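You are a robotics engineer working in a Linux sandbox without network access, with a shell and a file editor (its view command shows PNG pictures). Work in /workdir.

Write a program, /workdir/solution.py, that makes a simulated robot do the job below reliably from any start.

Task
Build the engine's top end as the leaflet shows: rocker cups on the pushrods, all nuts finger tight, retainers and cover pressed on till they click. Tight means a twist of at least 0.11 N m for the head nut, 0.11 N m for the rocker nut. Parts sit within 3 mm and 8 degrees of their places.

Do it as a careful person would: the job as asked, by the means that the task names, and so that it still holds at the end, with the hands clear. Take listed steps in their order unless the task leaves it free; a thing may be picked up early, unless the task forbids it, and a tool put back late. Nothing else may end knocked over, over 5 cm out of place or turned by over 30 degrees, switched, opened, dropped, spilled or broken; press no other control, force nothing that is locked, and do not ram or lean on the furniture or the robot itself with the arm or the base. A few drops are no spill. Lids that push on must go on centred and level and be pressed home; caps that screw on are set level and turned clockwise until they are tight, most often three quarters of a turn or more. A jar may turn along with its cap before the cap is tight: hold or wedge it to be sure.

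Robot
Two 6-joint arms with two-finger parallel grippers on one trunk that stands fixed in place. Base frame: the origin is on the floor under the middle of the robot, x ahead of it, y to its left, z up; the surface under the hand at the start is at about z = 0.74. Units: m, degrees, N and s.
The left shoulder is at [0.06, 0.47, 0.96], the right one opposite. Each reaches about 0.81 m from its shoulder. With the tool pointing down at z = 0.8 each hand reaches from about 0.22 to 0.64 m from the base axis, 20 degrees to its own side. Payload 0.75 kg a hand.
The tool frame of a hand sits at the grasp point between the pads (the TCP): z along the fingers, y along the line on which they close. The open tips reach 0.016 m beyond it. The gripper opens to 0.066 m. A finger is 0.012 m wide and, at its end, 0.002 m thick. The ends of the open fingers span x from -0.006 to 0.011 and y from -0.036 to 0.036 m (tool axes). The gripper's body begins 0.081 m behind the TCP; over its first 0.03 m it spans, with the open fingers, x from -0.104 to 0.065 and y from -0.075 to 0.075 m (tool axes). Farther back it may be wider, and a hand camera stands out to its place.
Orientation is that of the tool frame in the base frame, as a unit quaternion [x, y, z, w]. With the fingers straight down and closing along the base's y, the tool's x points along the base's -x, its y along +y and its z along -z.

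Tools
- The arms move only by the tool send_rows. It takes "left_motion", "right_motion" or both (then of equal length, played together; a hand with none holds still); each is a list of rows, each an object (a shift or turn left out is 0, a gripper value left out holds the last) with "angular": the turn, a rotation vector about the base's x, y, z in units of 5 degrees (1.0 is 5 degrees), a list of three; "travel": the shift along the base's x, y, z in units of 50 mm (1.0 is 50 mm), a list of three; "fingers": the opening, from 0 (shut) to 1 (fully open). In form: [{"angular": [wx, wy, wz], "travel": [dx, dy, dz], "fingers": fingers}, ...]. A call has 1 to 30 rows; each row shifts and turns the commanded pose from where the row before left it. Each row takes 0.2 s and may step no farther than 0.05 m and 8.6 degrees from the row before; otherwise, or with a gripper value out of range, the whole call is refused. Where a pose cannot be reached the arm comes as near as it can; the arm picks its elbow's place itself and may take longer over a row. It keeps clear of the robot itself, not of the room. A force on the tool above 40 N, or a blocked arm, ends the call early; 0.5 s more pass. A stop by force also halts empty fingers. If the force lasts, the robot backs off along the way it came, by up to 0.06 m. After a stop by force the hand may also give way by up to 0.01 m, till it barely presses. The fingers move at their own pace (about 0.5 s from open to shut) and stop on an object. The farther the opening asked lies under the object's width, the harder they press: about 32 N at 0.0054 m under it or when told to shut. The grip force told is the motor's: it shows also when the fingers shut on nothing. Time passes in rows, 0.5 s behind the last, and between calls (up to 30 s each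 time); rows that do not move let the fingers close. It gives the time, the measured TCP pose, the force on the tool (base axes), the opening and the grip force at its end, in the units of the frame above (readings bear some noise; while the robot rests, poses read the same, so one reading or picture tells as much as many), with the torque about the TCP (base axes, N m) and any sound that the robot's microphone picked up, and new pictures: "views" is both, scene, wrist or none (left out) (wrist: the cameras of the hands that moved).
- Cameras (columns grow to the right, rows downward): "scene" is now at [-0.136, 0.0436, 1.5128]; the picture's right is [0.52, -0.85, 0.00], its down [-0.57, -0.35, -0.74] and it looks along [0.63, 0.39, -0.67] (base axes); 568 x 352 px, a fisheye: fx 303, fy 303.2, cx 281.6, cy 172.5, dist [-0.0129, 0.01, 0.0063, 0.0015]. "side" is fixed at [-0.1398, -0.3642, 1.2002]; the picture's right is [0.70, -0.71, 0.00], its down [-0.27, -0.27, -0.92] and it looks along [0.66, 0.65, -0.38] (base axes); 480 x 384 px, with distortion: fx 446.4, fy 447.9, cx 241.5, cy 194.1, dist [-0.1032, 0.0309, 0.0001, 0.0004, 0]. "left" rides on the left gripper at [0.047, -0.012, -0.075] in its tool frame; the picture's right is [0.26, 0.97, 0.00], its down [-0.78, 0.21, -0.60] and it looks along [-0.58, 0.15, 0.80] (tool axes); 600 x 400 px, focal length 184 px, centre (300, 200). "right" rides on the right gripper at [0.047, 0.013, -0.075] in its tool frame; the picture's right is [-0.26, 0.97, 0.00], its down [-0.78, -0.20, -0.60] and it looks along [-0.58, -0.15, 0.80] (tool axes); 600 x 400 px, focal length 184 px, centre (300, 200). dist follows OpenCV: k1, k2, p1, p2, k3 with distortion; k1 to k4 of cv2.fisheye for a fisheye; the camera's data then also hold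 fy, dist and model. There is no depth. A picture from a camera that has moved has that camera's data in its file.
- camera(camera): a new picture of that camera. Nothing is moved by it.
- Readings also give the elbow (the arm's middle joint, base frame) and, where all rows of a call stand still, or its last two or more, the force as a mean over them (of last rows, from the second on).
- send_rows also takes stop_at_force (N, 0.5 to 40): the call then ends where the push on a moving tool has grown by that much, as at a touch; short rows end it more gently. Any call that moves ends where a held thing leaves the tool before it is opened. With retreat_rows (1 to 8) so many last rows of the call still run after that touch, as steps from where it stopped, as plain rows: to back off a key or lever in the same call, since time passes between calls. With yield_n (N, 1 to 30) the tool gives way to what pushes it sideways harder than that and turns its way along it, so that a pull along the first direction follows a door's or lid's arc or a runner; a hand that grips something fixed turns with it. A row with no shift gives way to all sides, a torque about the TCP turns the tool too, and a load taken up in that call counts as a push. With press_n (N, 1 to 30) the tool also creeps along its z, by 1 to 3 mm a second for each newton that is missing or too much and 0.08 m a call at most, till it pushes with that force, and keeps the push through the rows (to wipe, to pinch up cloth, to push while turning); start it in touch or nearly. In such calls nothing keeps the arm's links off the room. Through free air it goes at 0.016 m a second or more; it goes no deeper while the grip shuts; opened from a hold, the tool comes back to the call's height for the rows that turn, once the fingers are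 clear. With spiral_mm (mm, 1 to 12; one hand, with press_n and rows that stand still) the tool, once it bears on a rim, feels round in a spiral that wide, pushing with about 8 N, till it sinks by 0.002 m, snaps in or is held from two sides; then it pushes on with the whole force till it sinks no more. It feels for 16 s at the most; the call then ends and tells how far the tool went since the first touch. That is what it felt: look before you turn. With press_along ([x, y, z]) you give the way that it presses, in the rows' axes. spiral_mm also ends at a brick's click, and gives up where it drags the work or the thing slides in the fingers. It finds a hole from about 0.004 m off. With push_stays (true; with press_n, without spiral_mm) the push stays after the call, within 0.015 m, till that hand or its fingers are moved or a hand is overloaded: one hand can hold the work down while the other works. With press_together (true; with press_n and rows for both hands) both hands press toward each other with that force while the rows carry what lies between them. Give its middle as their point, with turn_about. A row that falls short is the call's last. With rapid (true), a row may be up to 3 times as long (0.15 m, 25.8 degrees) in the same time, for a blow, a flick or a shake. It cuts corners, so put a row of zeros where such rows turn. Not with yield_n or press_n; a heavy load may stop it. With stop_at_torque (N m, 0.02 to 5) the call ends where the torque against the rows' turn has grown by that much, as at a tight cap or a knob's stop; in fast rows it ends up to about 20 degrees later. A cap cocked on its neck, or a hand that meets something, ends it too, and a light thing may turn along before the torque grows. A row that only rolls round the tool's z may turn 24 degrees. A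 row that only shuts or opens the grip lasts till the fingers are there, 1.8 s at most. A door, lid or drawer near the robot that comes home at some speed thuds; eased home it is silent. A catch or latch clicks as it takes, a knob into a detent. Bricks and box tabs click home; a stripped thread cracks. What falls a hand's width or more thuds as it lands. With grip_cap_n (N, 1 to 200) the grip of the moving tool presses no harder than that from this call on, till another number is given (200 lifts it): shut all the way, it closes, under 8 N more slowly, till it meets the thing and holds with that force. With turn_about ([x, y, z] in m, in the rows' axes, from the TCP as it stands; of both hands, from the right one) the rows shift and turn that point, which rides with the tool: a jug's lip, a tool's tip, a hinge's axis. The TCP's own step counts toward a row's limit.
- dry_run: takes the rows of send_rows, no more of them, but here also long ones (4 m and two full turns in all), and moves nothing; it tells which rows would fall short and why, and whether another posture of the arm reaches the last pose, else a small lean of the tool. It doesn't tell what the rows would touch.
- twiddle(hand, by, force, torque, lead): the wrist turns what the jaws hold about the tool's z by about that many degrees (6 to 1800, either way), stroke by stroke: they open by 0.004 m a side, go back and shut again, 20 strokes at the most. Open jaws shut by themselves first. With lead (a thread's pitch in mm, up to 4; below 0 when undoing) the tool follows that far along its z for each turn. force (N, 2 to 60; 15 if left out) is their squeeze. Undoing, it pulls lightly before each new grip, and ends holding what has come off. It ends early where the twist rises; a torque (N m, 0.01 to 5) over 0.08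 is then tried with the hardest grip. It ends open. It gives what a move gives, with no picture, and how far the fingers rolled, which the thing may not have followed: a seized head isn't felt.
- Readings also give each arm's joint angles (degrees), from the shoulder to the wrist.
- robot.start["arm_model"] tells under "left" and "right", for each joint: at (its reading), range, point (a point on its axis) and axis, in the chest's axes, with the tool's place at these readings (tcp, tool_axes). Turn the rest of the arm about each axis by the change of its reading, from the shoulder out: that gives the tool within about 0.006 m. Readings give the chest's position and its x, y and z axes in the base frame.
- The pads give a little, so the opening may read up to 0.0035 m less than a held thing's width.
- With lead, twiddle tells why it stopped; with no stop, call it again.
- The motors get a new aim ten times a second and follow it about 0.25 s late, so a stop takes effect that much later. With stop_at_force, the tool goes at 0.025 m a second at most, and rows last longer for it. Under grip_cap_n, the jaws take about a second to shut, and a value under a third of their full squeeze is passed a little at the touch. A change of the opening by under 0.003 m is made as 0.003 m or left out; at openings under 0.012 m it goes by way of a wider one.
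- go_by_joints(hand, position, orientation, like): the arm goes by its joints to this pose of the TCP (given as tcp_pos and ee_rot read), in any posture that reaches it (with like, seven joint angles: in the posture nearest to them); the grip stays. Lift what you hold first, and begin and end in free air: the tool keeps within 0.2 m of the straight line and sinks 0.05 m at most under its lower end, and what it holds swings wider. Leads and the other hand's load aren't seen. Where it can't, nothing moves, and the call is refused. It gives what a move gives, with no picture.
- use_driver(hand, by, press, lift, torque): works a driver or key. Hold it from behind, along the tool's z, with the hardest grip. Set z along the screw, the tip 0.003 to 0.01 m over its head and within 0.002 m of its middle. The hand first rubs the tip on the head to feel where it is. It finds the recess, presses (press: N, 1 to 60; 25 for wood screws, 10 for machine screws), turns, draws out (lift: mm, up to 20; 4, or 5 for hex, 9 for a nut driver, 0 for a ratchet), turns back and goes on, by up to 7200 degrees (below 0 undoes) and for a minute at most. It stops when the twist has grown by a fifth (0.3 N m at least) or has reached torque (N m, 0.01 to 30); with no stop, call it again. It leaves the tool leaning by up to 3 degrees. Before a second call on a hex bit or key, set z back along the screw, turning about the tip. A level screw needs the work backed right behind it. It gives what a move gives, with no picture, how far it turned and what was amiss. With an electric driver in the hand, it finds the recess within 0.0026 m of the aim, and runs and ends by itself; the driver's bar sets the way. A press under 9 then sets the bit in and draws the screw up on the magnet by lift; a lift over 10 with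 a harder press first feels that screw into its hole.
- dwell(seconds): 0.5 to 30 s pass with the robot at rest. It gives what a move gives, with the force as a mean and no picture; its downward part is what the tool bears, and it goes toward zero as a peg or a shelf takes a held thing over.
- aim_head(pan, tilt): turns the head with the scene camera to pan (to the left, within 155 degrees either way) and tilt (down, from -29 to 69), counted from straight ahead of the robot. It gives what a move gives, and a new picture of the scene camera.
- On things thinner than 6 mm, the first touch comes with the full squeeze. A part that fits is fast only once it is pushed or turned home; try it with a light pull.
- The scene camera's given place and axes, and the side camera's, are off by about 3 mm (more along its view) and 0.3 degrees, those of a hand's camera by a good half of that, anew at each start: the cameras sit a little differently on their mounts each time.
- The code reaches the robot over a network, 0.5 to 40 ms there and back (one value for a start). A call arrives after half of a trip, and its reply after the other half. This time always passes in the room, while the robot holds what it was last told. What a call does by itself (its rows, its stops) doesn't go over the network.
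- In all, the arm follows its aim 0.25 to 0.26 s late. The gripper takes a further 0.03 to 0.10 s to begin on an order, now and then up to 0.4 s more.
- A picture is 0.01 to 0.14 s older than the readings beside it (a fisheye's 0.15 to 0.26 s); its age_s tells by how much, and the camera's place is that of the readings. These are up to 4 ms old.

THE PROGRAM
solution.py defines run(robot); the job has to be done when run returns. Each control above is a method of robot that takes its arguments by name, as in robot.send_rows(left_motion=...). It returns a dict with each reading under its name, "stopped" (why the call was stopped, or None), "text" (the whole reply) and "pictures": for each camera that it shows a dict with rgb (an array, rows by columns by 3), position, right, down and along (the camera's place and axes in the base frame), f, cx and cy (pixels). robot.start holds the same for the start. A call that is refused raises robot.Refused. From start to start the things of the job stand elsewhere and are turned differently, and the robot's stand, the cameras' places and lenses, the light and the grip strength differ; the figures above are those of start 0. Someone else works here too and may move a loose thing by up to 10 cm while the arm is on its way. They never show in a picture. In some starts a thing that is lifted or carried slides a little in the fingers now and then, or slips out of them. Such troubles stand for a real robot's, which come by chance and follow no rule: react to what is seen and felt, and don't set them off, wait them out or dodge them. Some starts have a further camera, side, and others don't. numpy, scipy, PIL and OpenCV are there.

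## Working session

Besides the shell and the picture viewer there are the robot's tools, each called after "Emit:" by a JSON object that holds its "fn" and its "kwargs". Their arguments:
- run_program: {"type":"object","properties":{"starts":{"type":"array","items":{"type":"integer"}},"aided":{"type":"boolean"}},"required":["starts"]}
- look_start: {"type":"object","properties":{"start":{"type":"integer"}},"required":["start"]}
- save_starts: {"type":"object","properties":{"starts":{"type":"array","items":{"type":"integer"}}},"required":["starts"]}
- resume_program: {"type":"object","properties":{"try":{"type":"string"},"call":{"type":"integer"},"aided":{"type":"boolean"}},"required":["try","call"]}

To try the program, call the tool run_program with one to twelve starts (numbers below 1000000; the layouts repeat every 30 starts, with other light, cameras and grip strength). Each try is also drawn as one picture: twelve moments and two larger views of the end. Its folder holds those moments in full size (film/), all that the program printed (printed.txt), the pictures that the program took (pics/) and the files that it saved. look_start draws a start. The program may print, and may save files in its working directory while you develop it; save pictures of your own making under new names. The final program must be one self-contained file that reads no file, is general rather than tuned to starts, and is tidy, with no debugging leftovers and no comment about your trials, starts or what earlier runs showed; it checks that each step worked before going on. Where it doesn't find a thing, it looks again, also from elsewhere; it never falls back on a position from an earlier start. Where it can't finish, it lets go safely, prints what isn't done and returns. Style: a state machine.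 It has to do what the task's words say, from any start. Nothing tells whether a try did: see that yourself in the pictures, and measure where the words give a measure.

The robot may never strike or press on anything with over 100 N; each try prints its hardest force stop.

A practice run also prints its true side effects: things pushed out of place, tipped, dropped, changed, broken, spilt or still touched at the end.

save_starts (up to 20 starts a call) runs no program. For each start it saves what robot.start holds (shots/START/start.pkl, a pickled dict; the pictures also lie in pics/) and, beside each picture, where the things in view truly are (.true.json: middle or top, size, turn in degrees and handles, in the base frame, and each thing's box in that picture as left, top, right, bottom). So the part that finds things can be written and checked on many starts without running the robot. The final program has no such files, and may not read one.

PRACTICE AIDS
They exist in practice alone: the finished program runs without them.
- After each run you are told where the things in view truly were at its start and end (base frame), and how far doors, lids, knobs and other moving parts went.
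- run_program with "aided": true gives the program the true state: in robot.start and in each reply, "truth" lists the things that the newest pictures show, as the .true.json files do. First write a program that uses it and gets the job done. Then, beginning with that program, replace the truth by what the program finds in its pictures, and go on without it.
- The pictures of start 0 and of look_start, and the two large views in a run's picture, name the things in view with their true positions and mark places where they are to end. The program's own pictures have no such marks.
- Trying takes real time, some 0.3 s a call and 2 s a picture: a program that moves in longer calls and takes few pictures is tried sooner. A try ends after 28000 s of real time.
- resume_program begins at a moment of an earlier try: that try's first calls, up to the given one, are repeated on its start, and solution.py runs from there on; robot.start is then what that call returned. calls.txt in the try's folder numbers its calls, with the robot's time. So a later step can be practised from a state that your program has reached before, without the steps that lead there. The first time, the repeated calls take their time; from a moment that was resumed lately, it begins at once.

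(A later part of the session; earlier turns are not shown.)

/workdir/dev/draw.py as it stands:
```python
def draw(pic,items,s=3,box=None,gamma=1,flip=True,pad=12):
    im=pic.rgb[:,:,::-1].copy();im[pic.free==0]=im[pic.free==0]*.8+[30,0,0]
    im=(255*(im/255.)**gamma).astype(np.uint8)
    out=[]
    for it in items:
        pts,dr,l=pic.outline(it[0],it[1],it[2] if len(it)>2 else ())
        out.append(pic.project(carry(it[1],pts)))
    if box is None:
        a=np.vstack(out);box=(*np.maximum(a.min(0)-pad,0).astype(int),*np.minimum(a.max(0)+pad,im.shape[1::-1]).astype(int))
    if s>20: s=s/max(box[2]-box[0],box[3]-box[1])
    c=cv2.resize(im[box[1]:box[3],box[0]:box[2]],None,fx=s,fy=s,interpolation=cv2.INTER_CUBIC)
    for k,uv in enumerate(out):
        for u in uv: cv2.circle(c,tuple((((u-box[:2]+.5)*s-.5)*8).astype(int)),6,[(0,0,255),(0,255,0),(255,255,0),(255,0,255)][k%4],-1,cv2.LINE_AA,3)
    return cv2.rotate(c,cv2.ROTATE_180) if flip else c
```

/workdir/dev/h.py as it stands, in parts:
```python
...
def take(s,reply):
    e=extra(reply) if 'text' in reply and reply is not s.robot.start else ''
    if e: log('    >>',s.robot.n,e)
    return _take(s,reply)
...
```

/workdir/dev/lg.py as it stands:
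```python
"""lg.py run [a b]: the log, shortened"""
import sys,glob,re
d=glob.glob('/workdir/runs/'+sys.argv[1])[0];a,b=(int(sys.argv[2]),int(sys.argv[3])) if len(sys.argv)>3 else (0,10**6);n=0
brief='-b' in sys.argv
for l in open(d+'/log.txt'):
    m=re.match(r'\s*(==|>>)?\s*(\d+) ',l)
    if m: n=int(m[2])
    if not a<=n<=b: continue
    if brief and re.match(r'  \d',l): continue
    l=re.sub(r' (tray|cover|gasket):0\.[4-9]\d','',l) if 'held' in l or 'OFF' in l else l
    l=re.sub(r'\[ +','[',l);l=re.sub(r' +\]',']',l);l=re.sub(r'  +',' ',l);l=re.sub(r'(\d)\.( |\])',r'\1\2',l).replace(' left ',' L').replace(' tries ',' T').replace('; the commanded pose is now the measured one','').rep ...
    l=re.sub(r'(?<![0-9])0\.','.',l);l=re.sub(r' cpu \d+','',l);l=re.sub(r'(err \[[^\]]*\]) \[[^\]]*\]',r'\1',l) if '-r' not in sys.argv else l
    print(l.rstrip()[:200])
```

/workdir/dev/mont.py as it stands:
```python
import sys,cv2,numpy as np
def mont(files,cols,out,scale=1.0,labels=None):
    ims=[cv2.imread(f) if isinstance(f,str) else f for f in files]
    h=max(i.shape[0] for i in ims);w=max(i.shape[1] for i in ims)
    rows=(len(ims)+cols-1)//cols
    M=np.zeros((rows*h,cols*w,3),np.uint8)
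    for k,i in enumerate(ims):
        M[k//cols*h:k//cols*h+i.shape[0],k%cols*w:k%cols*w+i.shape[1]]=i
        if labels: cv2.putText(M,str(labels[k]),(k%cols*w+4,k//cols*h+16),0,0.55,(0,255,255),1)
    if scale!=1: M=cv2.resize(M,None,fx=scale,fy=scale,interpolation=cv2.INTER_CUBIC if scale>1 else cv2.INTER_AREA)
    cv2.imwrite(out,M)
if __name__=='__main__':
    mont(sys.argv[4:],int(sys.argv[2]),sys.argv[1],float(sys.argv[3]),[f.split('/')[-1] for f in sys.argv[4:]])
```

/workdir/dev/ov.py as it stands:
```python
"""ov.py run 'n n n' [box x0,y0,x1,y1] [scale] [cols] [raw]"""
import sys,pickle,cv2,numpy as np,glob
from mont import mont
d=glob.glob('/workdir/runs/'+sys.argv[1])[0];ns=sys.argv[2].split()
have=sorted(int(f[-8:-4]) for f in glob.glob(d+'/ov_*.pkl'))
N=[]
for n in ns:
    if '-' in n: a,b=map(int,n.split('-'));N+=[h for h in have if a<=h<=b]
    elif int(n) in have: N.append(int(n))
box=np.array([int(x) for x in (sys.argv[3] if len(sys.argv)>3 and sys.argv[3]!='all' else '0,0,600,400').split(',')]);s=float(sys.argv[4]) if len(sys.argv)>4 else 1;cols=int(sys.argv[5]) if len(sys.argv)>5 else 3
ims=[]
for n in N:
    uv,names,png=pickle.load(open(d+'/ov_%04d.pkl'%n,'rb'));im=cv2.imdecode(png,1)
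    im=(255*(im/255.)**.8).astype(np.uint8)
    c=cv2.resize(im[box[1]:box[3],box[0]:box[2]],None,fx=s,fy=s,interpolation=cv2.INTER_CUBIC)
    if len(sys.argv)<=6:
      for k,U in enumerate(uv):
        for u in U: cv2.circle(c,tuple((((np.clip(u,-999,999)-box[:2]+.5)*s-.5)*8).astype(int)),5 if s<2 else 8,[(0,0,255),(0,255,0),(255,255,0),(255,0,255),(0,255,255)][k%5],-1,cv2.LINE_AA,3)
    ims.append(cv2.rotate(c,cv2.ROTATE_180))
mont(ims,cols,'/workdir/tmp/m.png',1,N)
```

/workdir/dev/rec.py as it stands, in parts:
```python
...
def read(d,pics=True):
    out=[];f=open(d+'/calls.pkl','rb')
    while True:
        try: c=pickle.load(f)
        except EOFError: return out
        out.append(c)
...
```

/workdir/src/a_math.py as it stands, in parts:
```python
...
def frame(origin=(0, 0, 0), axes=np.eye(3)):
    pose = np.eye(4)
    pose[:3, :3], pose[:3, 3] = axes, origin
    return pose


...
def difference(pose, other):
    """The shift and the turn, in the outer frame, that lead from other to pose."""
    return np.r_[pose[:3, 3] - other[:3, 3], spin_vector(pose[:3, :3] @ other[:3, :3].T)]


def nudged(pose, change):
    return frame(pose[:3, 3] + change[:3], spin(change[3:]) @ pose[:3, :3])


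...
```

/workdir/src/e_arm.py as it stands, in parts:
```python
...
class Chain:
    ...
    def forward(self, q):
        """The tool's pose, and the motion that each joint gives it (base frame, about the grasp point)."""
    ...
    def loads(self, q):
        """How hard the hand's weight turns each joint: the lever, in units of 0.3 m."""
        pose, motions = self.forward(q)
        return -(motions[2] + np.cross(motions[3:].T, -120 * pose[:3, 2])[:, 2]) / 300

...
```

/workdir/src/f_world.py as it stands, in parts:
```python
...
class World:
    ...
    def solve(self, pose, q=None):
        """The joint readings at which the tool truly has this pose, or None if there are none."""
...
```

```bash
cd /workdir; python3 dev/lg.py 028_start1 322 376 | cut -c1-190; python3 dev/lg.py 028_start1 406 456 | cut -c1-200
```

```text
 322 t795 line err [.8 -.4 -.6] F[0 0 2] gap 18.8/33N block:.78 head:.63 spring:.53 held [4.8 -.1 25.4] 7 OFF [.3 .8 26.6] [.3 .3 29.6]
 323 t798 line err [.2 -.1 -.6] F[-1 0 1] gap 18.8/33N block:.76 head:.61 spring:.56 held [4.7 -.1 25.2] 7 OFF [0 .3 14.1] [.4 .3 29.5]
 324 t799 line err [.8 0 -.7] F[-2 1 0] gap 18.8/33N block:.75 head:.59 spring:.49 held [4.8 -.1 25.2] 7 OFF [-.2 .7 9.3] [.1 .6 29.4]
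 325 t801 line err [.6 -.8 1.1] F[-2 2 8] gap 18.8/33N block:.74 head:.56 spring:.58 held [4.6 -0 24.9] 7 OFF [.5 .8 2.7] [.5 .6 29.3]
 326 t803 line err [.9 -.5 3.7] F[-6 1 10] gap 18.8/33N block:.75 head:.57 spring:.63 held [4.6 0 24.8] 7 OFF [.4 1 2.8] [.1 .1 30]
== 326 release spring L10 T0
 327 t805 fingers F[0 0 1] gap 28.8/0N
 328 t807 line err [.3 .3 -0] F[-1 0 -2] gap 28.8/0N block:.77 head:.64 spring:.80 OFF [-.1 1.1 2.4] [3.4 -0 30]
== 328 check spring L10 T0
== 328 next spring L9 T0
== 328 approach retainer L9 T0
 329 t813 travel err [1.3 -1.2 -.6] F[1 0 1] gap 31.6/0N tray:.63 retaine:.08
 grip yaw -36 tilt 0 rake 0 [40 48 64 1 68 5] [464.7 116.2 751.7] [.1 -.2 -116.1]
== 329 search retainer L9 T0
 nearby .34 [512.7 90.5 750] [0 0 -116.1]
 330 t816 travel err [-.9 .2 -.1] F[5 -4 -1] gap 65.6/0N block:.60 tray:.80 retaine:.04
 nearby .79 [474 53.2 750] [0 0 -116.1]
== 330 approach retainer L9 T1
 331 t819 travel err [-.3 .3 1.4] F[-2 2 0] gap 31.6/0N tray:.75 retaine:.79
 grip yaw 0 tilt 4 rake 0 [45 58 44 -2 75 46] [474.1 54.5 750] [0 -0 -116.1]
== 331 grasp retainer L9 T1
 332 t821 line err [.2 -.2 .7] F[0 -2 1] gap 31.6/0N tray:.68 retaine:.75
 333 t823 line err [-.3 -.8 -.5] F[-2 2 1] gap 31.6/0N tray:.65 retaine:.70
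 334 t824 fingers F[-1 1 0] gap 19.2/33N
== 334 lift retainer L9 T1
 335 t826 line err [.4 .1 1] F[1 -1 -2] gap 19.6/32N retaine:.60 held [3.4 .1 18.2] 3
== 335 carry retainer L9 T1
 336 t832 travel err [.5 1.1 .8] F[1 1 1] gap 19.2/32N block:.80 head:.67 retaine:.54 held [3.5 .1 17.9] 3 OFF [-1.2 .3 32.8] [.2 .1 -40]
== 336 insert retainer L9 T1
 337 t835 line err [.2 -.5 0] F[0 1 1] gap 19.2/33N block:.79 head:.65 retaine:.63 held [3.6 .1 17.5] 3 OFF [.5 .1 13.1] [.5 .1 -40.2]
 338 t837 line err [.5 -.2 .4] F[1 0 0] gap 19.2/33N block:.78 head:.62 retaine:.64 held [3.6 .1 17.1] 2 OFF [.2 .5 5.8] [.4 .1 -40.1]
 339 t838 line err [.6 -.3 1.6] F[-5 1 5] gap 19.2/33N block:.78 head:.66 retaine:.76 held [3.7 .1 17] 2 OFF [.3 .5 1.7] [-0 -0 -40.1]
== 339 press retainer L9 T1
== 345 release retainer L9 T1
 346 t850 fingers F[1 0 0] gap 28.4/0N
 347 t852 line err [-.2 .1 .1] F[0 0 -2] gap 28.4/0N block:.80 head:.66 retaine:.83 OFF [.6 2.2 -.5] [4.2 .5 -40.1]
== 347 check retainer L9 T1
!! check: the retainer is not home
== 347 recover retainer L9 T2
 349 t854 fingers F[-1 1 -1] gap 31.6/0N
 350 t855 line err [-1 .3 .1] F[0 0 -2] gap 31.6/0N block:.80 head:.68 retaine:.78 OFF [.6 1.8 -.1] [3.5 .1 -40.2]
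== 350 approach retainer L9 T2
 351 t857 travel err [-.4 -.2 0] F[-4 2 0] gap 31.6/0N block:.80 head:.73 retaine:.78 OFF [.5 1.5 .3] [2.9 .1 -40.1]
 grip yaw -12 tilt 0 rake 0 [16 10 101 1 68 4] [432.5 356.2 882.3] [2.7 -2.4 -130.6]
== 351 grasp retainer L9 T2
 352 t859 line err [-.2 .4 .8] F[0 0 2] gap 31.6/0N block:.78 head:.70 retaine:.65 OFF [.5 1.4 .4] [2.6 -.2 -40.1]
 353 t861 line err [.3 -.3 .5] F[0 1 2] gap 31.6/0N block:.78 head:.67 retaine:.49 OFF [.5 1.3 .5] [2.5 -.5 -40.2]
 354 t862 fingers F[-1 1 4] gap 18.4/33N
== 354 insert retainer L9 T2
 355 t863 line err [.8 -.4 .7] F[-2 1 1] gap 18.4/33N block:.77 head:.67 retaine:.60 held [3.7 -.1 19.2] 2 OFF [.4 .5 .4] [.1 .3 -40.2]
== 355 press retainer L9 T2
 >> 360 stopped in row 7 (left hand): the force on the tool passed its limit at 41 N (the readings are from after the stop)
== 361 release retainer L9 T2
 362 t874 fingers F[0 1 -1] gap 28.4/0N
 363 t876 line err [-.4 0 .7] F[0 0 -1] gap 28.4/0N block:.79 head:.69 retaine:.69 OFF [.7 2.9 -2.4] [4.8 .7 -40.4]
== 363 check retainer L9 T2
!! check: the retainer is not home
== 363 recover retainer L9 T3
 365 t878 fingers F[0 -1 -1] gap 31.2/0N
 366 t879 line err [-.3 -0 -.2] F[0 0 -2] gap 31.2/0N block:.79 head:.72 retaine:.73 OFF [.7 2.7 -2] [4.9 .5 -40.4]
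== 366 approach retainer L9 T3
 367 t881 travel err [-1.1 -.2 -.7] F[-4 0 -2] gap 31.2/0N block:.78 head:.71 retaine:.80 OFF [.6 2.5 -1.7] [5 .4 -40.4]
 grip yaw -12 tilt 0 rake 0 [16 11 101 1 68 4] [433.6 356 880.4] [4.8 -4 -130.8]
== 367 grasp retainer L9 T3
 368 t883 line err [1.1 .2 1.7] F[0 -1 1] gap 31.2/0N block:.78 head:.69 retaine:.72 OFF [.7 2.5 -1.5] [5.1 .4 -40.4]
 369 t884 line err [-.5 0 .4] F[1 0 1] gap 31.2/0N block:.77 head:.65 retaine:.60 OFF [.7 2.5 -1.4] [5.2 .3 -40.4]
 370 t886 fingers F[1 1 11] gap 18.4/33N
== 370 insert retainer L9 T3
 371 t887 line err [1.2 -.4 .2] F[0 0 -1] gap 18.4/33N block:.79 head:.68 retaine:.59 held [3.2 -.1 18.3] 5 OFF [.4 1 .4] [.4 .3 -40.4]
== 371 press retainer L9 T3
 >> 372 heard: snap
== 373 release retainer L9 T3
 374 t891 fingers F[0 0 -1] gap 28.8/0N
 375 t893 line err [0 -.3 1.4] F[0 0 -2] gap 28.8/0N block:.80 head:.73 retaine:.85 OFF [.1 1.1 -1.5] [1.8 .4 -40.5]
== 375 check retainer L9 T3
== 375 next retainer L8 T3
== 375 approach retainer L8 T0
 376 t900 travel err [-.5 -1.5 1.6] F[1 -1 2] gap 31.6/0N tray:.76 retaine:.82
 grip yaw -48 tilt 0 rake 0 [45 51 58 1 71 -2] [442.6 71.8 751.7] [.2 -.2 -116]
== 376 grasp retainer L8 T0
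 406 t954 line err [-.7 .3 -.8] F[0 0 -2] gap 28.8/0N block:.76 head:.72 retaine:.89 OFF [-.2 1.2 -1.5] [1.4 -.5 -.6]
== 406 check retainer L8 T1
== 406 next retainer L7 T1
== 406 approach pushrod L7 T0
 407 t960 travel err [2 1 .3] F[-6 6 0] gap 19.6/0N tray:.62 pushrod:.63
 grip yaw -48 tilt 32 rake 0 [47 57 33 0 59 -0] [518.9 -43.9 752.2] [.1 -.3 -116.1]
== 407 grasp pushrod L7 T0
 408 t962 line err [-.6 1.2 -3.1] F[-4 5 0] gap 19.6/0N tray:.71 pushrod:.75
 409 t963 line err [.7 -.3 3.4] F[-1 1 -1] gap 19.6/0N tray:.70 pushrod:.75
 410 t964 line err [.4 -0 1.7] F[6 -6 0] gap 19.6/0N tray:.70 pushrod:.75
 411 t967 line err [.9 -.6 2.4] F[0 0 1] gap 19.6/0N tray:.74 pushrod:.81
 412 t968 line err [-.6 2.1 -2.6] F[-6 6 0] gap 19.6/0N tray:.77 pushrod:.82
 413 t969 line err [.4 -.3 .8] F[3 -5 -1] gap 19.6/0N tray:.73 pushrod:.84
 414 t970 fingers F[-1 0 0] gap 4.4/33N
== 414 lift pushrod L7 T0
 415 t974 line err [-1.3 1.8 -4.2] F[1 0 -2] gap 4.4/32N pushrod:.70 held [55.8 -.8 87.4] 33
== 415 carry pushrod L7 T0
 416 t979 travel err [-.4 .1 .8] F[4 -1 0] gap 4.4/33N block:.79 head:.81 pushrod:.56 held [55.9 -.8 87.8] 33 OFF [-.2 -1.1 95.7] [-.2 .2 19.7]
== 416 insert pushrod L7 T0
 417 t982 line err [.1 -.2 -.5] F[0 0 1] gap 4.4/32N block:.71 head:.78 pushrod:.62 held [55.9 -.8 87.9] 33 OFF [0 .3 75.6] [.1 0 19.6]
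 418 t983 line err [3 -0 6.8] F[0 1 8] gap 4.4/33N block:.72 head:.75 pushrod:.54 held [55.9 -.7 87.8] 33 OFF [.2 5.2 74.3] [1.4 -.4 20.2]
 >> 419 the Ltool went since the first touch: [-.0002, .0026, -.0027]
 421 t1001 look F[1 -1 2] gap 4.8/32N block:.72 head:.75 pushrod:.55 held [55.9 -.7 87.8] 33 OFF [-1.8 4.1 71.8] [.8 -.4 18.9]
 422 t1003 line err [-3 2.9 -4.4] F[1 1 -2] gap 4.8/33N block:.70 head:.76 pushrod:.68 held [55.9 -.7 87.9] 33 OFF [-2 -4 71.8] [-.7 -.3 20.7]
 423 t1004 line err [-1.4 1.1 -.8] F[1 0 -2] gap 4.8/33N block:.70 head:.76 pushrod:.62 held [55.8 -.8 87.9] 33 OFF [-.1 -1.8 75.4] [-.5 -.5 20.7]
 424 t1006 line err [-1.2 .8 -.7] F[-3 0 -1] gap 4.8/33N block:.73 head:.77 pushrod:.58 held [55.8 -.8 88] 33 OFF [.3 -1.7 75.6] [-.5 -.5 20.8]
 425 t1007 line err [-.9 .8 -1.1] F[-2 1 1] gap 4.8/32N block:.72 head:.78 pushrod:.61 held [55.8 -.8 88] 33 OFF [.2 -1.6 75.1] [-.6 -.5 20.8]
 426 t1009 line err [-.6 .7 -1.1] F[-3 0 -1] gap 4.8/33N block:.74 head:.77 pushrod:.63 held [55.8 -.8 88.1] 33 OFF [.3 -1.3 75.1] [-.6 -.5 20.8]
 427 t1010 line err [1.3 0 4.5] F[-1 0 6] gap 4.8/33N block:.70 head:.78 pushrod:.63 held [55.8 -.8 88.1] 33 OFF [.3 2.3 71.6] [.5 -.3 20.2]
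 428 t1012 line err [1.7 -.4 4.4] F[0 0 10] gap 4.8/33N block:.71 head:.76 pushrod:.64 held [55.8 -.7 88.1] 33 OFF [.5 3.1 71.5] [.9 -.2 20]
 >> 429 the Ltool went since the first touch: [.0012, .0015, -.0025]
 431 t1030 look F[2 0 2] gap 4.4/33N block:.68 head:.78 pushrod:.60 held [55.8 -.7 88.1] 33 OFF [-.5 3.7 69] [.4 -.3 18.8]
 432 t1032 line err [4.9 -1.6 12] F[-1 1 12] gap 4.8/32N block:.69 head:.74 pushrod:.52 held [55.8 -.7 88.1] 33 OFF [2.1 7.8 68.8] [1.7 -.7 19.9]
 SLIP [-6.6 -.1 -5.2] [-.8 4.2 .5] [-.2 1.6 -9.6]
 433 t1035 line err [9.4 -2 26.1] F[0 2 23] gap 4.8/33N block:.65 head:.75 pushrod:.70 held [55.6 .9 78.3] 37 OFF [1.4 10.1 76.3] [-.3 .3 19.5]
 434 t1039 line err [11.5 -2.1 27.6] F[2 2 24] gap 4.8/33N block:.69 head:.68 pushrod:.45 held [55.6 .9 78.3] 37
 435 t1042 line err [10.5 -1.9 25.8] F[1 2 23] gap 4.8/33N block:.67 head:.70 pushrod:.46 held [55.6 1.1 78.2] 37
 436 t1045 line err [8.6 -1 24.9] F[0 1 23] gap 4.8/33N block:.66 head:.73 pushrod:.66 held [55.6 1.1 78.2] 37 OFF [2.4 13.8 67.2] [3.3 -1.6 20.2]
 437 t1048 line err [8.9 -1.6 24.5] F[-1 2 23] gap 4.8/33N block:.69 head:.70 pushrod:.71 held [55.6 1.1 78.2] 37 OFF [2.5 14.5 66.8] [3.6 -1.3 19.4]
 SLIP [.8 .1 -.6] [.4 -5.9 -.3] [-7.4 -.7 4.7]
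 438 t1050 line err [3.7 -1.5 7.2] F[0 1 11] gap 4.8/34N block:.68 head:.74 pushrod:.70 held [48 .5 83.1] 31 OFF [2.4 14.8 66.9] [7.3 -2 20]
 >> 439 the Ltool went since the first touch: [.0057, .0052, -.0067] | stopped in row 10 (left hand): it sank and bears again, or is held from two sides
 441 t1059 look F[0 0 -1] gap 4.8/33N block:.71 head:.75 pushrod:.54 held [47.7 .4 83.2] 31
 442 t1062 line err [3.8 .8 15.1] F[-5 4 14] gap 4.8/33N block:.69 head:.73 pushrod:.44 held [47.7 .4 83.2] 31 OFF [-.8 6.7 57.4] [2 -.4 19.7]
 443 t1064 line err [3.8 .2 14.8] F[-3 1 15] gap 4.8/33N block:.70 head:.73 pushrod:.41 held [47.7 .4 83.2] 31 OFF [-.8 7.2 57.1] [2.3 -.1 19.3]
 444 t1067 line err [4.2 .7 14.3] F[-4 0 14] gap 4.8/32N block:.67 head:.71 pushrod:.40 held [47.7 .4 83.2] 31 OFF [.2 7.5 56.6] [2.2 -1 20]
 SLIP [-1.8 -0 -4.3] [-.3 -9.6 .2] [-16.3 .5 2.4]
 445 t1069 line err [4.3 -.4 13.8] F[-3 2 14] gap 4.8/33N block:.70 head:.72 pushrod:.67 held [30.5 1 85.8] 21
 446 t1072 line err [.4 -.8 2.2] F[-1 -1 2] gap 4.8/33N block:.66 head:.69 pushrod:.15 held [30.5 1 85.8] 21 OFF [1 .8 44.6] [.4 -.2 20]
 447 t1073 line err [1.8 -.7 2.5] F[1 0 2] gap 4.8/33N block:.67 head:.66 pushrod:.10 held [30.5 1 85.8] 21 OFF [1 2.6 39.1] [.6 -.4 19.9]
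 448 t1075 line err [1 -.5 1.2] F[0 0 2] gap 4.8/33N block:.69 head:.64 pushrod:.17 held [30.5 1 85.8] 21 OFF [.7 1.4 34.6] [.3 -.3 19.9]
 449 t1077 line err [3.6 -.8 3.6] F[2 -1 3] gap 4.8/33N block:.72 head:.64 pushrod:.15 held [30.5 1 85.8] 21 OFF [1.5 4.5 26.2] [.6 -.7 20.5]
 450 t1080 line err [5.7 -1.2 6] F[3 0 5] gap 4.8/33N block:.66 head:.66 pushrod:.08 held [30.5 1 85.8] 21 OFF [2.1 7.4 20.1] [1.1 -1 20.3]
 451 t1082 line err [6.6 -1.3 8.3] F[7 -1 7] gap 4.8/32N block:.65 head:.63 pushrod:.07 held [30.5 1 85.8] 21 OFF [2 8.5 16.4] [1.3 -.9 20.1]
 452 t1084 line err [7.4 -1.4 9] F[6 -2 8] gap 4.8/33N block:.70 head:.64 pushrod:.10 held [30.5 1 85.8] 21 OFF [1.9 9.6 13.4] [1.6 -.8 20.1]
 453 t1086 line err [8.4 -1.7 11.1] F[6 -1 11] gap 4.8/34N block:.70 head:.64 pushrod:.07 held [30.5 1 85.8] 21 OFF [2.2 11.3 12.4] [2.1 -.9 20]
 >> 454 the Ltool went since the first touch: [.0045, -.0009, -.0073] | stopped in row 10 (left hand): it sank and bears again, or is held from two sides
 456 t1096 look F[2 0 0] gap 4.8/33N block:.65 head:.59 pushrod:.00 held [30.5 1 85.8] 21 OFF [2.8 14.5 4.9] [1.5 -.6 19.9]
!! insert: the pushrod does not go home
== 456 recover pushrod L7 T1
```

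```bash
cd /workdir/dev; python3 ov.py 028_start1 "416 417 418 421 426 427" 200,130,400,330 2.5 3
```

```text
(no output)
```

View /workdir/tmp/m.png

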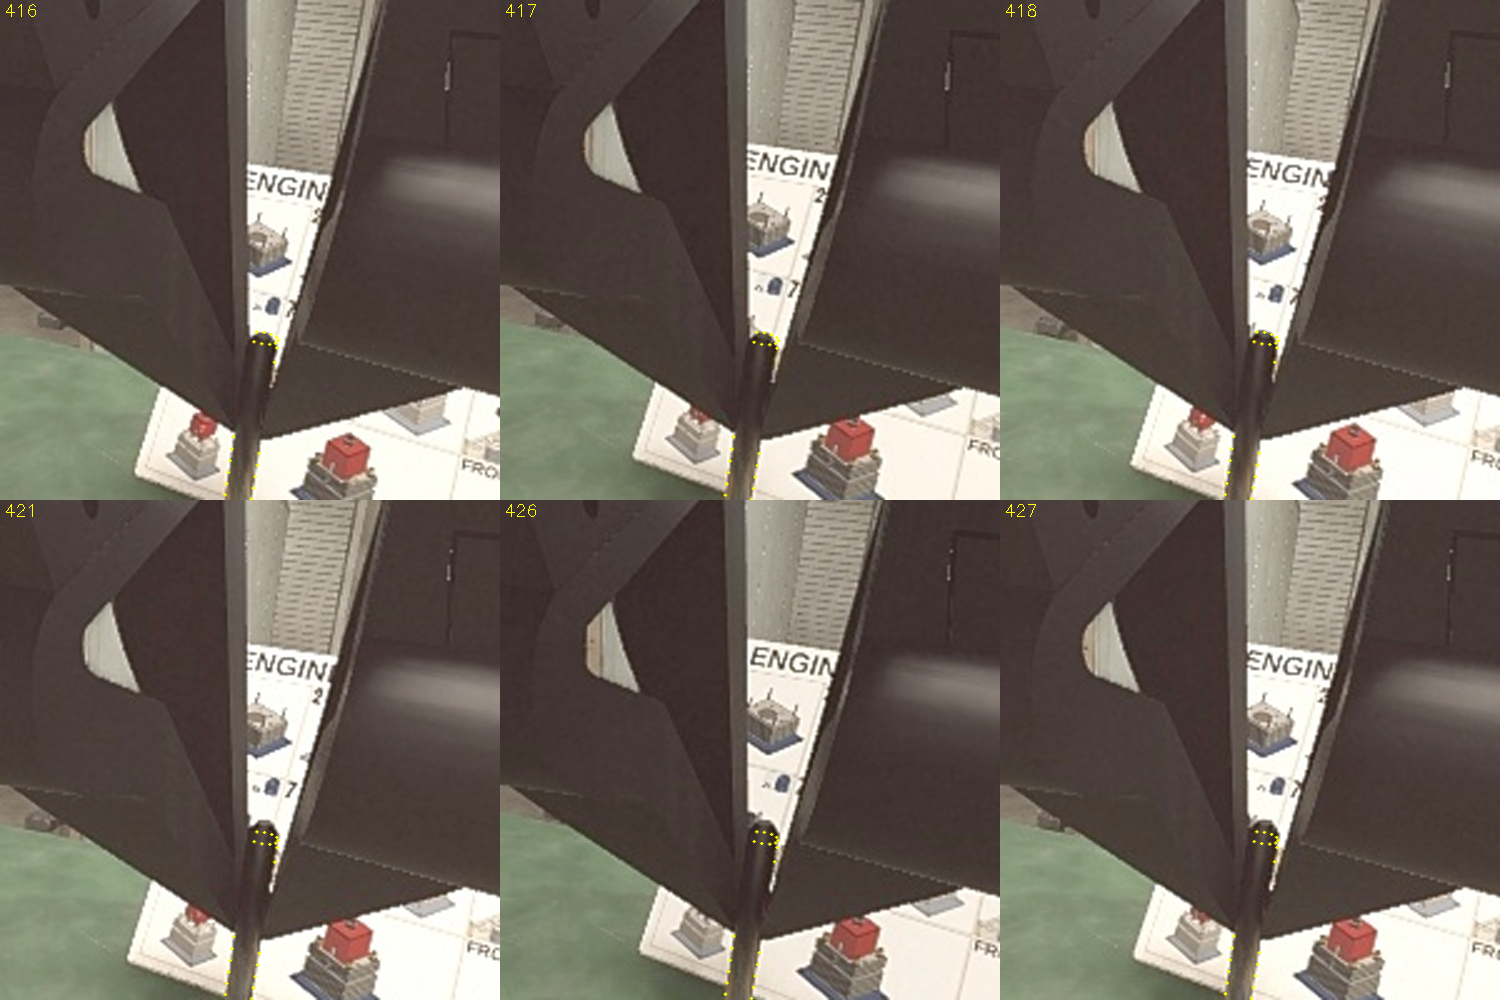

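```bash
cd /workdir/dev; python3 ov.py 028_start1 "416 417 418 421 426 427" 280,10,400,110 4 3
```

```text
(no output)
```

View /workdir/tmp/m.png

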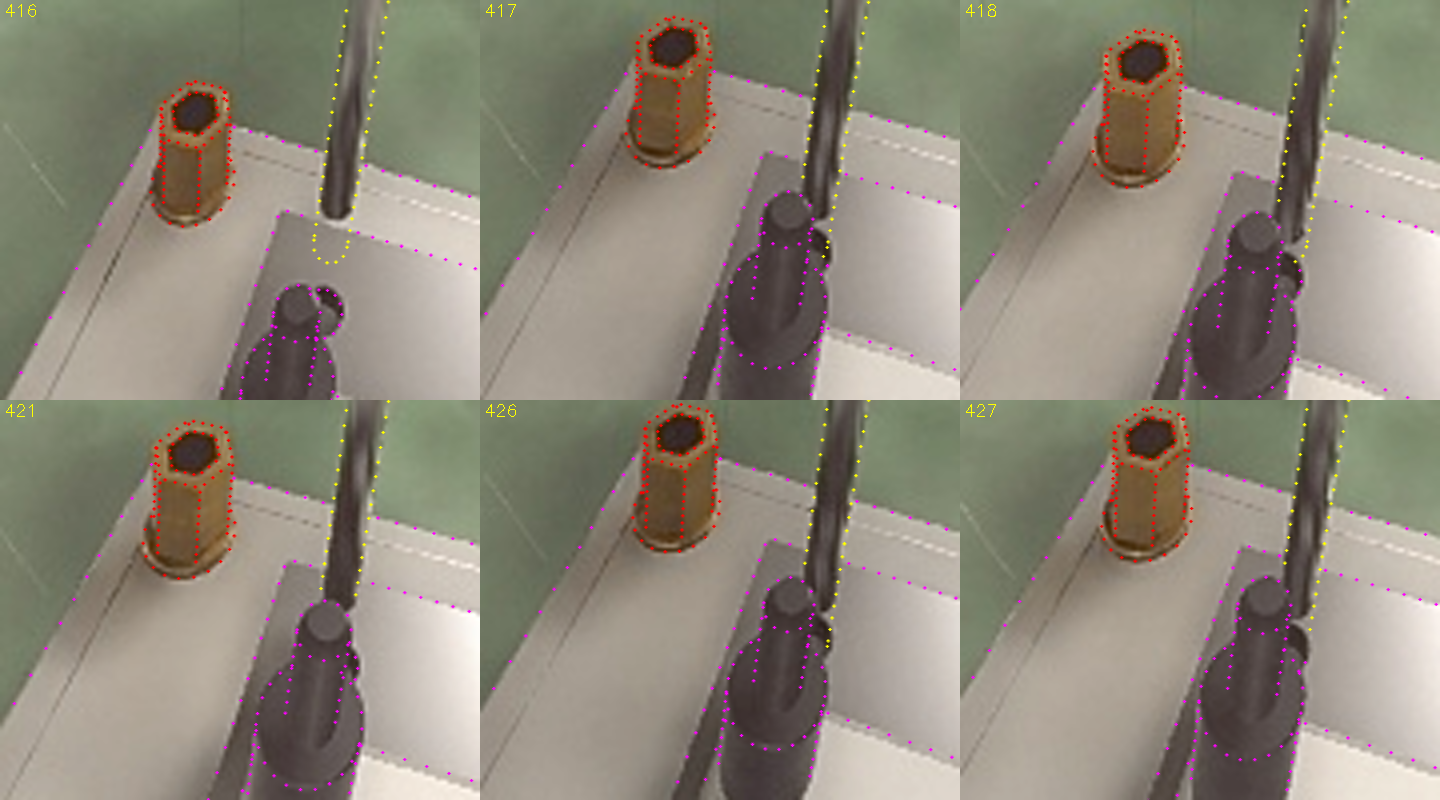

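```bash
cd /workdir/dev; cat rec.py v.py ed.py; cat > t13.py <<'E'
from h import *
import sys
rows=[]
for run in sys.argv[1:]:
    d=glob.glob('/workdir/runs/'+run)[0];c=read(d)
    st=c[0][2]
    class R: start=st
    if 'arm_model' not in st: print('no model');continue
    arm=Arm(R);aim=None
    for n,k,r in c[1:]:
        if not isinstance(r,dict) or 'left_joint angles' not in r: continue
        arm.take(r)
        if n=='go_by_joints': aim=frame(np.array(k['position'])*1000,Rotation.from_quat(k['orientation']).as_matrix())
        elif n=='send_rows' and aim is not None and 'left_motion' in k:
            if r['stopped'] or 'press_n' in k: aim=None;continue
            for row in k['left_motion']: aim=nudged(aim,np.r_[np.array(row.get('travel',[0,0,0]))*50,np.array(row.get('angular',[0,0,0]))*5*DEG])
        if aim is None: continue
        q=arm.q.copy()
        for _ in range(6):
            p,m=arm.chain.forward(q);q=q+np.linalg.solve(m,difference(aim,p))
        p,m=arm.chain.forward(arm.q)
        tau=m[:3].T@np.array(r['left_ft_force'])/1000+m[3:].T@np.array(r['left_ft_torque'])
        rows.append(np.r_[(q-arm.q)/DEG,tau,arm.chain.loads(arm.q)])
    A=np.array(rows);rows=[];print(run,len(A))
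    for j in range(6):
        X=np.c_[A[:,j],np.ones(len(A)),A[:,12+j]];y=A[:,6+j];w=np.ones(len(A))
        for _ in range(8):
            b=np.linalg.lstsq(X*w[:,None],y*w,rcond=None)[0];e=y-X@b;w=1/np.sqrt(1+(e/(2*np.median(abs(e))))**2)
        print(j,'Nm/deg',b.round(3),'res %.3f'%np.median(abs(e)),'range',A[:,j].min().round(1),A[:,j].max().round(1))
E
python3 t13.py 028_start1 025_start3 025_start7
```

```text
"""Development only: records calls, so that a try can be gone through again offline."""
import pickle,os,time,traceback,glob,json,cv2,numpy as np
class Rec:
    def __init__(s,robot):
        s._r=robot;s.start=robot.start;s.Refused=robot.Refused;s.n=0;s._f=open('calls.pkl','wb');s._put('start',{},robot.start)
    def _put(s,name,kw,r):
        if isinstance(r,dict):
            r=dict(r);r['pictures']={k:{**p,'rgb':cv2.imencode('.png',np.asarray(p['rgb']),[cv2.IMWRITE_PNG_COMPRESSION,1])[1]} for k,p in (r.get('pictures') or {}).items()}
        pickle.dump((name,kw,r),s._f);s._f.flush()
    def __getattr__(s,name):
        def call(**kw):
            s.n+=1
            try: r=getattr(s._r,name)(**kw)
            except s.Refused as e: s._put(name,kw,str(e));raise
            s._put(name,kw,r);s.last=r;return r
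        return call
def read(d,pics=True):
    out=[];f=open(d+'/calls.pkl','rb')
    while True:
        try: c=pickle.load(f)
        except EOFError: return out
        out.append(c)
def unpack(r):
    return {**r,'pictures':{k:{**p,'rgb':cv2.imdecode(p['rgb'],1)} for k,p in r['pictures'].items()}}
class End(BaseException): pass
class Play:
    class Refused(Exception): pass
    def __init__(s,d,upto=10**9): s.c=read(d);s.start=unpack(s.c[0][2]);s.n=0;s.upto=upto
    def __getattr__(s,name):
        def call(**kw):
            s.n+=1
            if s.n>=len(s.c) or s.n>s.upto: raise End
            nm,k,r=s.c[s.n]
            if nm!=name: print('DIVERGED',s.n,nm,name);raise End
            if isinstance(r,str): raise s.Refused(r)
            s.last=unpack(r);return s.last
        return call
from g import *
import time
for _f in sorted(glob.glob('/workdir/src/*.py')): exec(compile(open(_f).read(),_f,'exec'))
exec(open('/workdir/dev/draw.py').read())
HAND_CAM=frame((47.2,-12.4,-75.6),Rotation.from_matrix([[0.2563,-0.7756,-0.5768],[0.9666,0.2055,0.1531],[-0.0002,-0.5968,0.8024]]).as_matrix())
def maskf(pic,gap,cam=HAND_CAM,grow=4):
    for points in both_sides(FINGER, gap) + both_sides(KNUCKLE, gap): pic.cover(carry(inverse(cam), points),grow)
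def sub(f,a,b):
    f='/workdir/src/'+f;s=open(f).read();assert s.count(a)==1,(f,s.count(a),a);open(f,'w').write(s.replace(a,b))
def between(f,a,b,new):
    f='/workdir/src/'+f;s=open(f).read();i=s.index(a);j=s.index(b,i+1) if b else len(s);open(f,'w').write(s[:i]+new+s[j:])Traceback (most recent call last):
  File "/workdir/dev/t13.py", line 12, in <module>
    arm.take(r)
    ~~~~~~~~^^^
  File "/workdir/dev/h.py", line 70, in take
    if e: log('    >>',s.robot.n,e)
                       ^^^^^^^^^
AttributeError: type object 'R' has no attribute 'n'
```

```bash
cd /workdir; python3 dev/lg.py 028_start1 380 405 | cut -c1-190; cd dev; python3 - <<'E'
from rec import *
import glob,numpy as np
c=read('/workdir/runs/028_start1');base=88
for i,(n,k,r) in enumerate(c):
    i+=base
    if isinstance(r,dict) and (339<=i<=347 or 355<=i<=363 or 371<=i<=375 or 386<=i<=394 or 402<=i<=404) and 'left_tcp_pos' in r:
        print(i,n,k.get('press_n'),r['left_tcp_pos'],r['left_joint angles'],r['left_ft_force'],r['left_ft_torque'],[(t['centre']) for t in r.get('truth',[]) if t['name']=='retainer' and t['centre'][2]>.8])
E
```

```text
 380 t907 line err [-.3 -.1 .9] F[0 -1 -2] gap 18.4/33N retaine:.69 held [2.5 .1 17.8] 1
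== 380 carry retainer L8 T0
 381 t912 travel err [.7 .5 -1.6] F[0 1 1] gap 18.4/33N block:.75 head:.68 retaine:.55 held [2.6 .2 17.7] 1 OFF [-.6 .6 30.2] [.2 -.1 -.3]
== 381 insert retainer L8 T0
 382 t915 line err [1 -.4 -.3] F[2 0 0] gap 18.4/33N block:.75 head:.65 retaine:.52 held [2.7 .2 17.6] 0 OFF [.3 1 12.4] [.6 -.3 -.4]
 383 t916 line err [.2 -.1 -.5] F[-4 2 -1] gap 18.4/33N block:.75 head:.66 retaine:.56 held [2.7 .2 17.6] 0 OFF [0 .2 12.2] [-.1 -.1 -.4]
 384 t918 line err [.5 -0 3.1] F[1 0 1] gap 18.4/33N block:.75 head:.65 retaine:.53 held [2.7 .2 17.4] 0 OFF [0 .5 7.6] [-.1 -0 -.5]
 385 t920 line err [.1 .2 -1.6] F[2 0 8] gap 18.4/33N block:.74 head:.61 retaine:.67 held [2.7 .2 17.3] 1 OFF [-.2 0 2.2] [-.2 .1 -.6]
 386 t921 line err [.1 .1 2.2] F[-6 3 6] gap 18.4/34N block:.75 head:.62 retaine:.71 held [2.7 .1 17.2] 1 OFF [-.2 .1 2.3] [-.3 .1 -.6]
== 386 press retainer L8 T0
== 392 release retainer L8 T0
 393 t933 fingers F[1 0 0] gap 28.4/0N
 394 t935 line err [-1.2 .1 -.2] F[-1 0 -2] gap 28.4/0N block:.75 head:.63 retaine:.80 OFF [.2 2 -.4] [3.8 -1.7 -.7]
== 394 check retainer L8 T0
!! check: the retainer is not home
== 394 recover retainer L8 T1
 396 t937 fingers F[0 0 1] gap 31.6/0N
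 397 t939 line err [-1.1 -0 0] F[0 -1 -1] gap 31.6/0N block:.72 head:.64 retaine:.89 OFF [.2 2 -.4] [3.8 -2 -.7]
== 397 approach retainer L8 T1
 398 t941 travel err [-1.1 -1 .3] F[-3 2 0] gap 31.6/0N block:.75 head:.69 retaine:.87 OFF [.2 2 -.5] [4 -1.8 -.7]
 grip yaw -24 tilt 0 rake 0 [22 13 98 1 70 -1] [432.1 313 881.5] [1.7 -4.5 -91.1]
== 398 grasp retainer L8 T1
 399 t943 line err [-1 -.1 -.2] F[-1 0 1] gap 31.6/0N block:.74 head:.65 retaine:.70 OFF [.2 2 -.4] [4.1 -1.9 -.7]
 400 t945 line err [-1.1 .6 -1] F[0 0 0] gap 31.6/0N block:.74 head:.61 retaine:.51 OFF [.2 2 -.3] [4.5 -2 -.7]
 401 t946 fingers F[-1 0 3] gap 18.4/33N
== 401 insert retainer L8 T1
 402 t947 line err [.7 -.4 .4] F[-1 -1 0] gap 18.4/33N block:.75 head:.64 retaine:.52 held [2 .1 17.6] 4 OFF [.4 1.1 .5] [-.3 .1 -.7]
== 402 press retainer L8 T1
 >> 403 heard: snap
== 404 release retainer L8 T1
 405 t952 fingers F[0 1 -1] gap 28.8/0N
339 send_rows None [0.4336, 0.3604, 0.8999] [16.2, 11.4, 0.0, 107.0, 0.4, 59.4, 2.2] [-5.2, 1.3, 4.6] [0.02, -0.05, 0.0] []
340 send_rows 21 [0.436, 0.36, 0.8974] [16.1, 11.7, 0.0, 107.2, 0.4, 58.3, 2.1] [-7.9, 2.5, 17.1] [-0.1, 0.15, -0.07] []
341 go_by_joints None [0.4358, 0.3599, 0.8976] [16.2, 11.6, 0.0, 107.2, 0.3, 58.5, 2.3] [-2.2, 0.9, 5.3] [-0.06, -0.02, -0.02] []
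342 send_rows 26 [0.4364, 0.36, 0.8971] [16.1, 11.0, 0.0, 108.2, 0.4, 56.7, 2.1] [-13.2, 4.2, 25.2] [-0.08, 0.32, -0.04] []
343 go_by_joints None [0.436, 0.36, 0.8974] [16.1, 11.0, 0.0, 108.2, 0.4, 56.8, 2.1] [-3.0, 0.9, 6.7] [-0.09, 0.01, 0.01] []
344 send_rows 30 [0.4364, 0.3601, 0.897] [16.1, 10.3, 0.0, 109.3, 0.4, 54.9, 2.1] [-15.9, 5.8, 29.6] [-0.06, 0.54, -0.04] []
345 go_by_joints None [0.4359, 0.36, 0.8975] [16.1, 10.2, 0.0, 109.3, 0.4, 55.1, 2.1] [-2.2, 0.4, 6.3] [-0.05, 0.07, -0.01] []
346 send_rows None [0.4364, 0.3601, 0.8977] [16.1, 10.2, 0.0, 109.4, 0.4, 54.9, 2.1] [0.7, -0.2, 0.5] [0.01, 0.05, -0.02] []
347 send_rows None [0.4362, 0.3599, 0.9259] [16.1, 7.9, 0.0, 106.6, 0.4, 60.2, 2.1] [0.0, -0.5, -2.0] [0.0, -0.1, 0.0] []
355 send_rows None [0.4351, 0.3598, 0.9008] [16.1, 14.2, 0.0, 102.7, 0.5, 65.4, 4.4] [-2.0, 1.3, 1.3] [-0.04, -0.08, 0.01] []
356 send_rows 21 [0.4375, 0.3596, 0.8971] [16.1, 14.4, 0.0, 103.2, 0.4, 63.8, 4.4] [-8.9, 3.5, 24.7] [-0.08, 0.21, -0.01] []
357 go_by_joints None [0.4372, 0.3595, 0.8974] [16.1, 14.4, 0.0, 103.1, 0.4, 64.0, 4.4] [-1.6, 0.7, 6.8] [0.01, -0.02, -0.02] []
358 send_rows 26 [0.4376, 0.3597, 0.897] [16.1, 13.8, 0.0, 104.1, 0.4, 62.4, 4.4] [-12.8, 3.8, 26.6] [-0.09, 0.39, -0.05] []
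359 go_by_joints None [0.4372, 0.3596, 0.8974] [16.1, 13.7, 0.0, 104.1, 0.4, 62.5, 4.4] [-2.2, 0.8, 4.3] [-0.03, 0.0, -0.02] []
360 send_rows 30 [0.4372, 0.3596, 0.8974] [16.1, 13.0, 0.0, 105.3, 0.4, 60.8, 4.3] [-2.0, 0.0, 8.4] [-0.05, 0.13, 0.0] []
361 go_by_joints None [0.4371, 0.3596, 0.8975] [16.1, 12.9, 0.0, 105.3, 0.4, 60.9, 4.3] [-0.2, 1.0, 2.7] [-0.01, 0.0, 0.02] []
362 send_rows None [0.4372, 0.3598, 0.8979] [16.1, 12.9, 0.0, 105.2, 0.4, 60.9, 4.3] [-0.1, 0.8, -0.8] [-0.02, -0.06, -0.04] []
363 send_rows None [0.4366, 0.3598, 0.9246] [16.1, 10.7, 0.0, 102.8, 0.4, 65.6, 4.3] [0.2, -0.2, -1.3] [-0.05, -0.08, 0.04] []
371 send_rows None [0.4359, 0.3599, 0.8998] [16.0, 15.9, 0.0, 100.5, 0.7, 68.4, 4.3] [0.3, -0.2, -1.0] [-0.03, -0.15, 0.01] []
372 send_rows 21 [0.4367, 0.36, 0.8969] [16.0, 16.1, 0.0, 100.8, 0.7, 67.5, 4.2] [-8.3, 2.5, 19.1] [-0.33, 0.06, 0.0] []
373 go_by_joints None [0.4365, 0.3599, 0.897] [16.0, 16.0, 0.0, 100.8, 0.7, 67.6, 4.2] [-2.7, 0.5, 3.7] [-0.23, -0.08, -0.04] []
374 send_rows None [0.4368, 0.3603, 0.8977] [15.9, 16.0, 0.0, 100.8, 0.6, 67.6, 4.2] [0.0, 0.4, -1.1] [0.05, -0.03, 0.0] []
375 send_rows None [0.4368, 0.3598, 0.9254] [16.0, 13.9, 0.0, 98.1, 0.6, 72.4, 4.2] [-0.5, -0.3, -1.6] [0.01, -0.07, -0.03] []
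386 send_rows None [0.4331, 0.3186, 0.9002] [22.0, 14.7, 0.0, 102.0, 0.2, 63.1, 0.0] [-6.5, 3.0, 5.5] [-0.06, -0.03, -0.01] []
387 send_rows 21 [0.4351, 0.3178, 0.8973] [22.0, 14.8, 0.0, 102.5, 0.1, 61.6, 0.0] [-8.2, 3.1, 18.3] [0.01, 0.08, -0.01] []
388 go_by_joints None [0.4348, 0.3177, 0.8975] [22.1, 14.8, 0.0, 102.5, 0.1, 61.7, 0.1] [-1.8, 1.0, 4.2] [-0.04, 0.03, 0.02] []
389 send_rows 26 [0.4351, 0.3179, 0.8972] [22.1, 14.1, 0.0, 103.7, 0.0, 59.7, 0.1] [-11.2, 4.6, 26.2] [0.1, 0.41, -0.02] []
390 go_by_joints None [0.4347, 0.3178, 0.8975] [22.1, 14.0, 0.0, 103.7, -0.1, 59.9, 0.2] [-2.6, 0.4, 5.8] [-0.04, -0.01, 0.0] []
391 send_rows 30 [0.4351, 0.318, 0.8972] [22.1, 13.2, 0.0, 105.1, -0.2, 57.6, 0.2] [-14.6, 6.8, 30.6] [0.15, 0.4, 0.02] []
392 go_by_joints None [0.4346, 0.3179, 0.8976] [22.2, 13.1, 0.0, 105.1, -0.2, 57.8, 0.3] [-2.2, 0.6, 6.1] [-0.09, -0.01, 0.01] []
393 send_rows None [0.4353, 0.3177, 0.8978] [22.1, 13.1, 0.0, 105.1, -0.1, 57.5, 0.1] [1.0, 0.3, 0.0] [-0.03, 0.07, 0.0] []
394 send_rows None [0.4345, 0.3179, 0.9261] [22.1, 10.7, 0.0, 102.6, 0.0, 62.7, 0.1] [-0.7, 0.2, -1.9] [0.0, -0.07, 0.02] []
402 send_rows None [0.4346, 0.3174, 0.899] [21.9, 18.3, 0.0, 97.0, 0.5, 69.7, -1.3] [-0.7, -0.6, -0.5] [-0.07, -0.11, 0.01] []
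403 send_rows 21 [0.4356, 0.3175, 0.8967] [21.9, 18.3, 0.0, 97.4, 0.5, 68.9, -1.2] [-9.4, 2.7, 18.5] [0.19, -0.14, 0.04] []
404 go_by_joints None [0.4353, 0.3174, 0.8968] [21.9, 18.3, 0.0, 97.3, 0.5, 69.0, -1.1] [-1.8, 0.1, 2.1] [0.06, -0.17, -0.02] []
```

```bash
cd /workdir/dev; sed -i 's/class R: start=st/class R: start=st;n=0/' t13.py; python3 t13.py 028_start1 025_start3 025_start7; rm -f log.txt
```

```text
028_start1 402
0 Nm/deg [-0.81 -0.04  0.  ] res 0.194 range -0.4 0.4
1 Nm/deg [-0.34 -0.39 -0.02] res 0.459 range -3.6 2.0
2 Nm/deg [-1.69 -1.66  1.22] res 0.510 range -1.7 1.5
3 Nm/deg [-0.32 -0.01 -2.72] res 0.076 range -0.5 1.7
4 Nm/deg [-0.42  0.07 -3.5 ] res 0.370 range -0.9 0.9
5 Nm/deg [  -0.03   -0.   -389.56] res 0.016 range -1.6 0.9
025_start3 85
0 Nm/deg [-1.06 -0.07  0.  ] res 0.160 range -0.3 0.3
1 Nm/deg [-0.43  0.03 -0.39] res 0.364 range -3.6 0.8
2 Nm/deg [-1.68 -1.09  0.56] res 0.356 range -1.1 0.5
3 Nm/deg [ 0.18 -0.02  0.94] res 0.080 range -0.4 0.5
4 Nm/deg [ 0.2  -0.1  -0.25] res 0.178 range -0.7 0.3
5 Nm/deg [  -0.01    0.   -600.48] res 0.010 range -0.6 0.5
025_start7 41
0 Nm/deg [-0.39 -0.02  0.  ] res 0.129 range -0.3 0.2
1 Nm/deg [-0.39  0.22 -0.53] res 0.313 range -3.4 0.4
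2 Nm/deg [-1.36  0.34 -1.  ] res 0.245 range -1.2 0.4
3 Nm/deg [ 0.06  0.   -0.44] res 0.075 range -0.5 0.7
4 Nm/deg [ 0.41 -0.09  1.04] res 0.166 range -0.7 0.5
5 Nm/deg [  -0.03   -0.   -149.83] res 0.017 range -0.8 0.7
```

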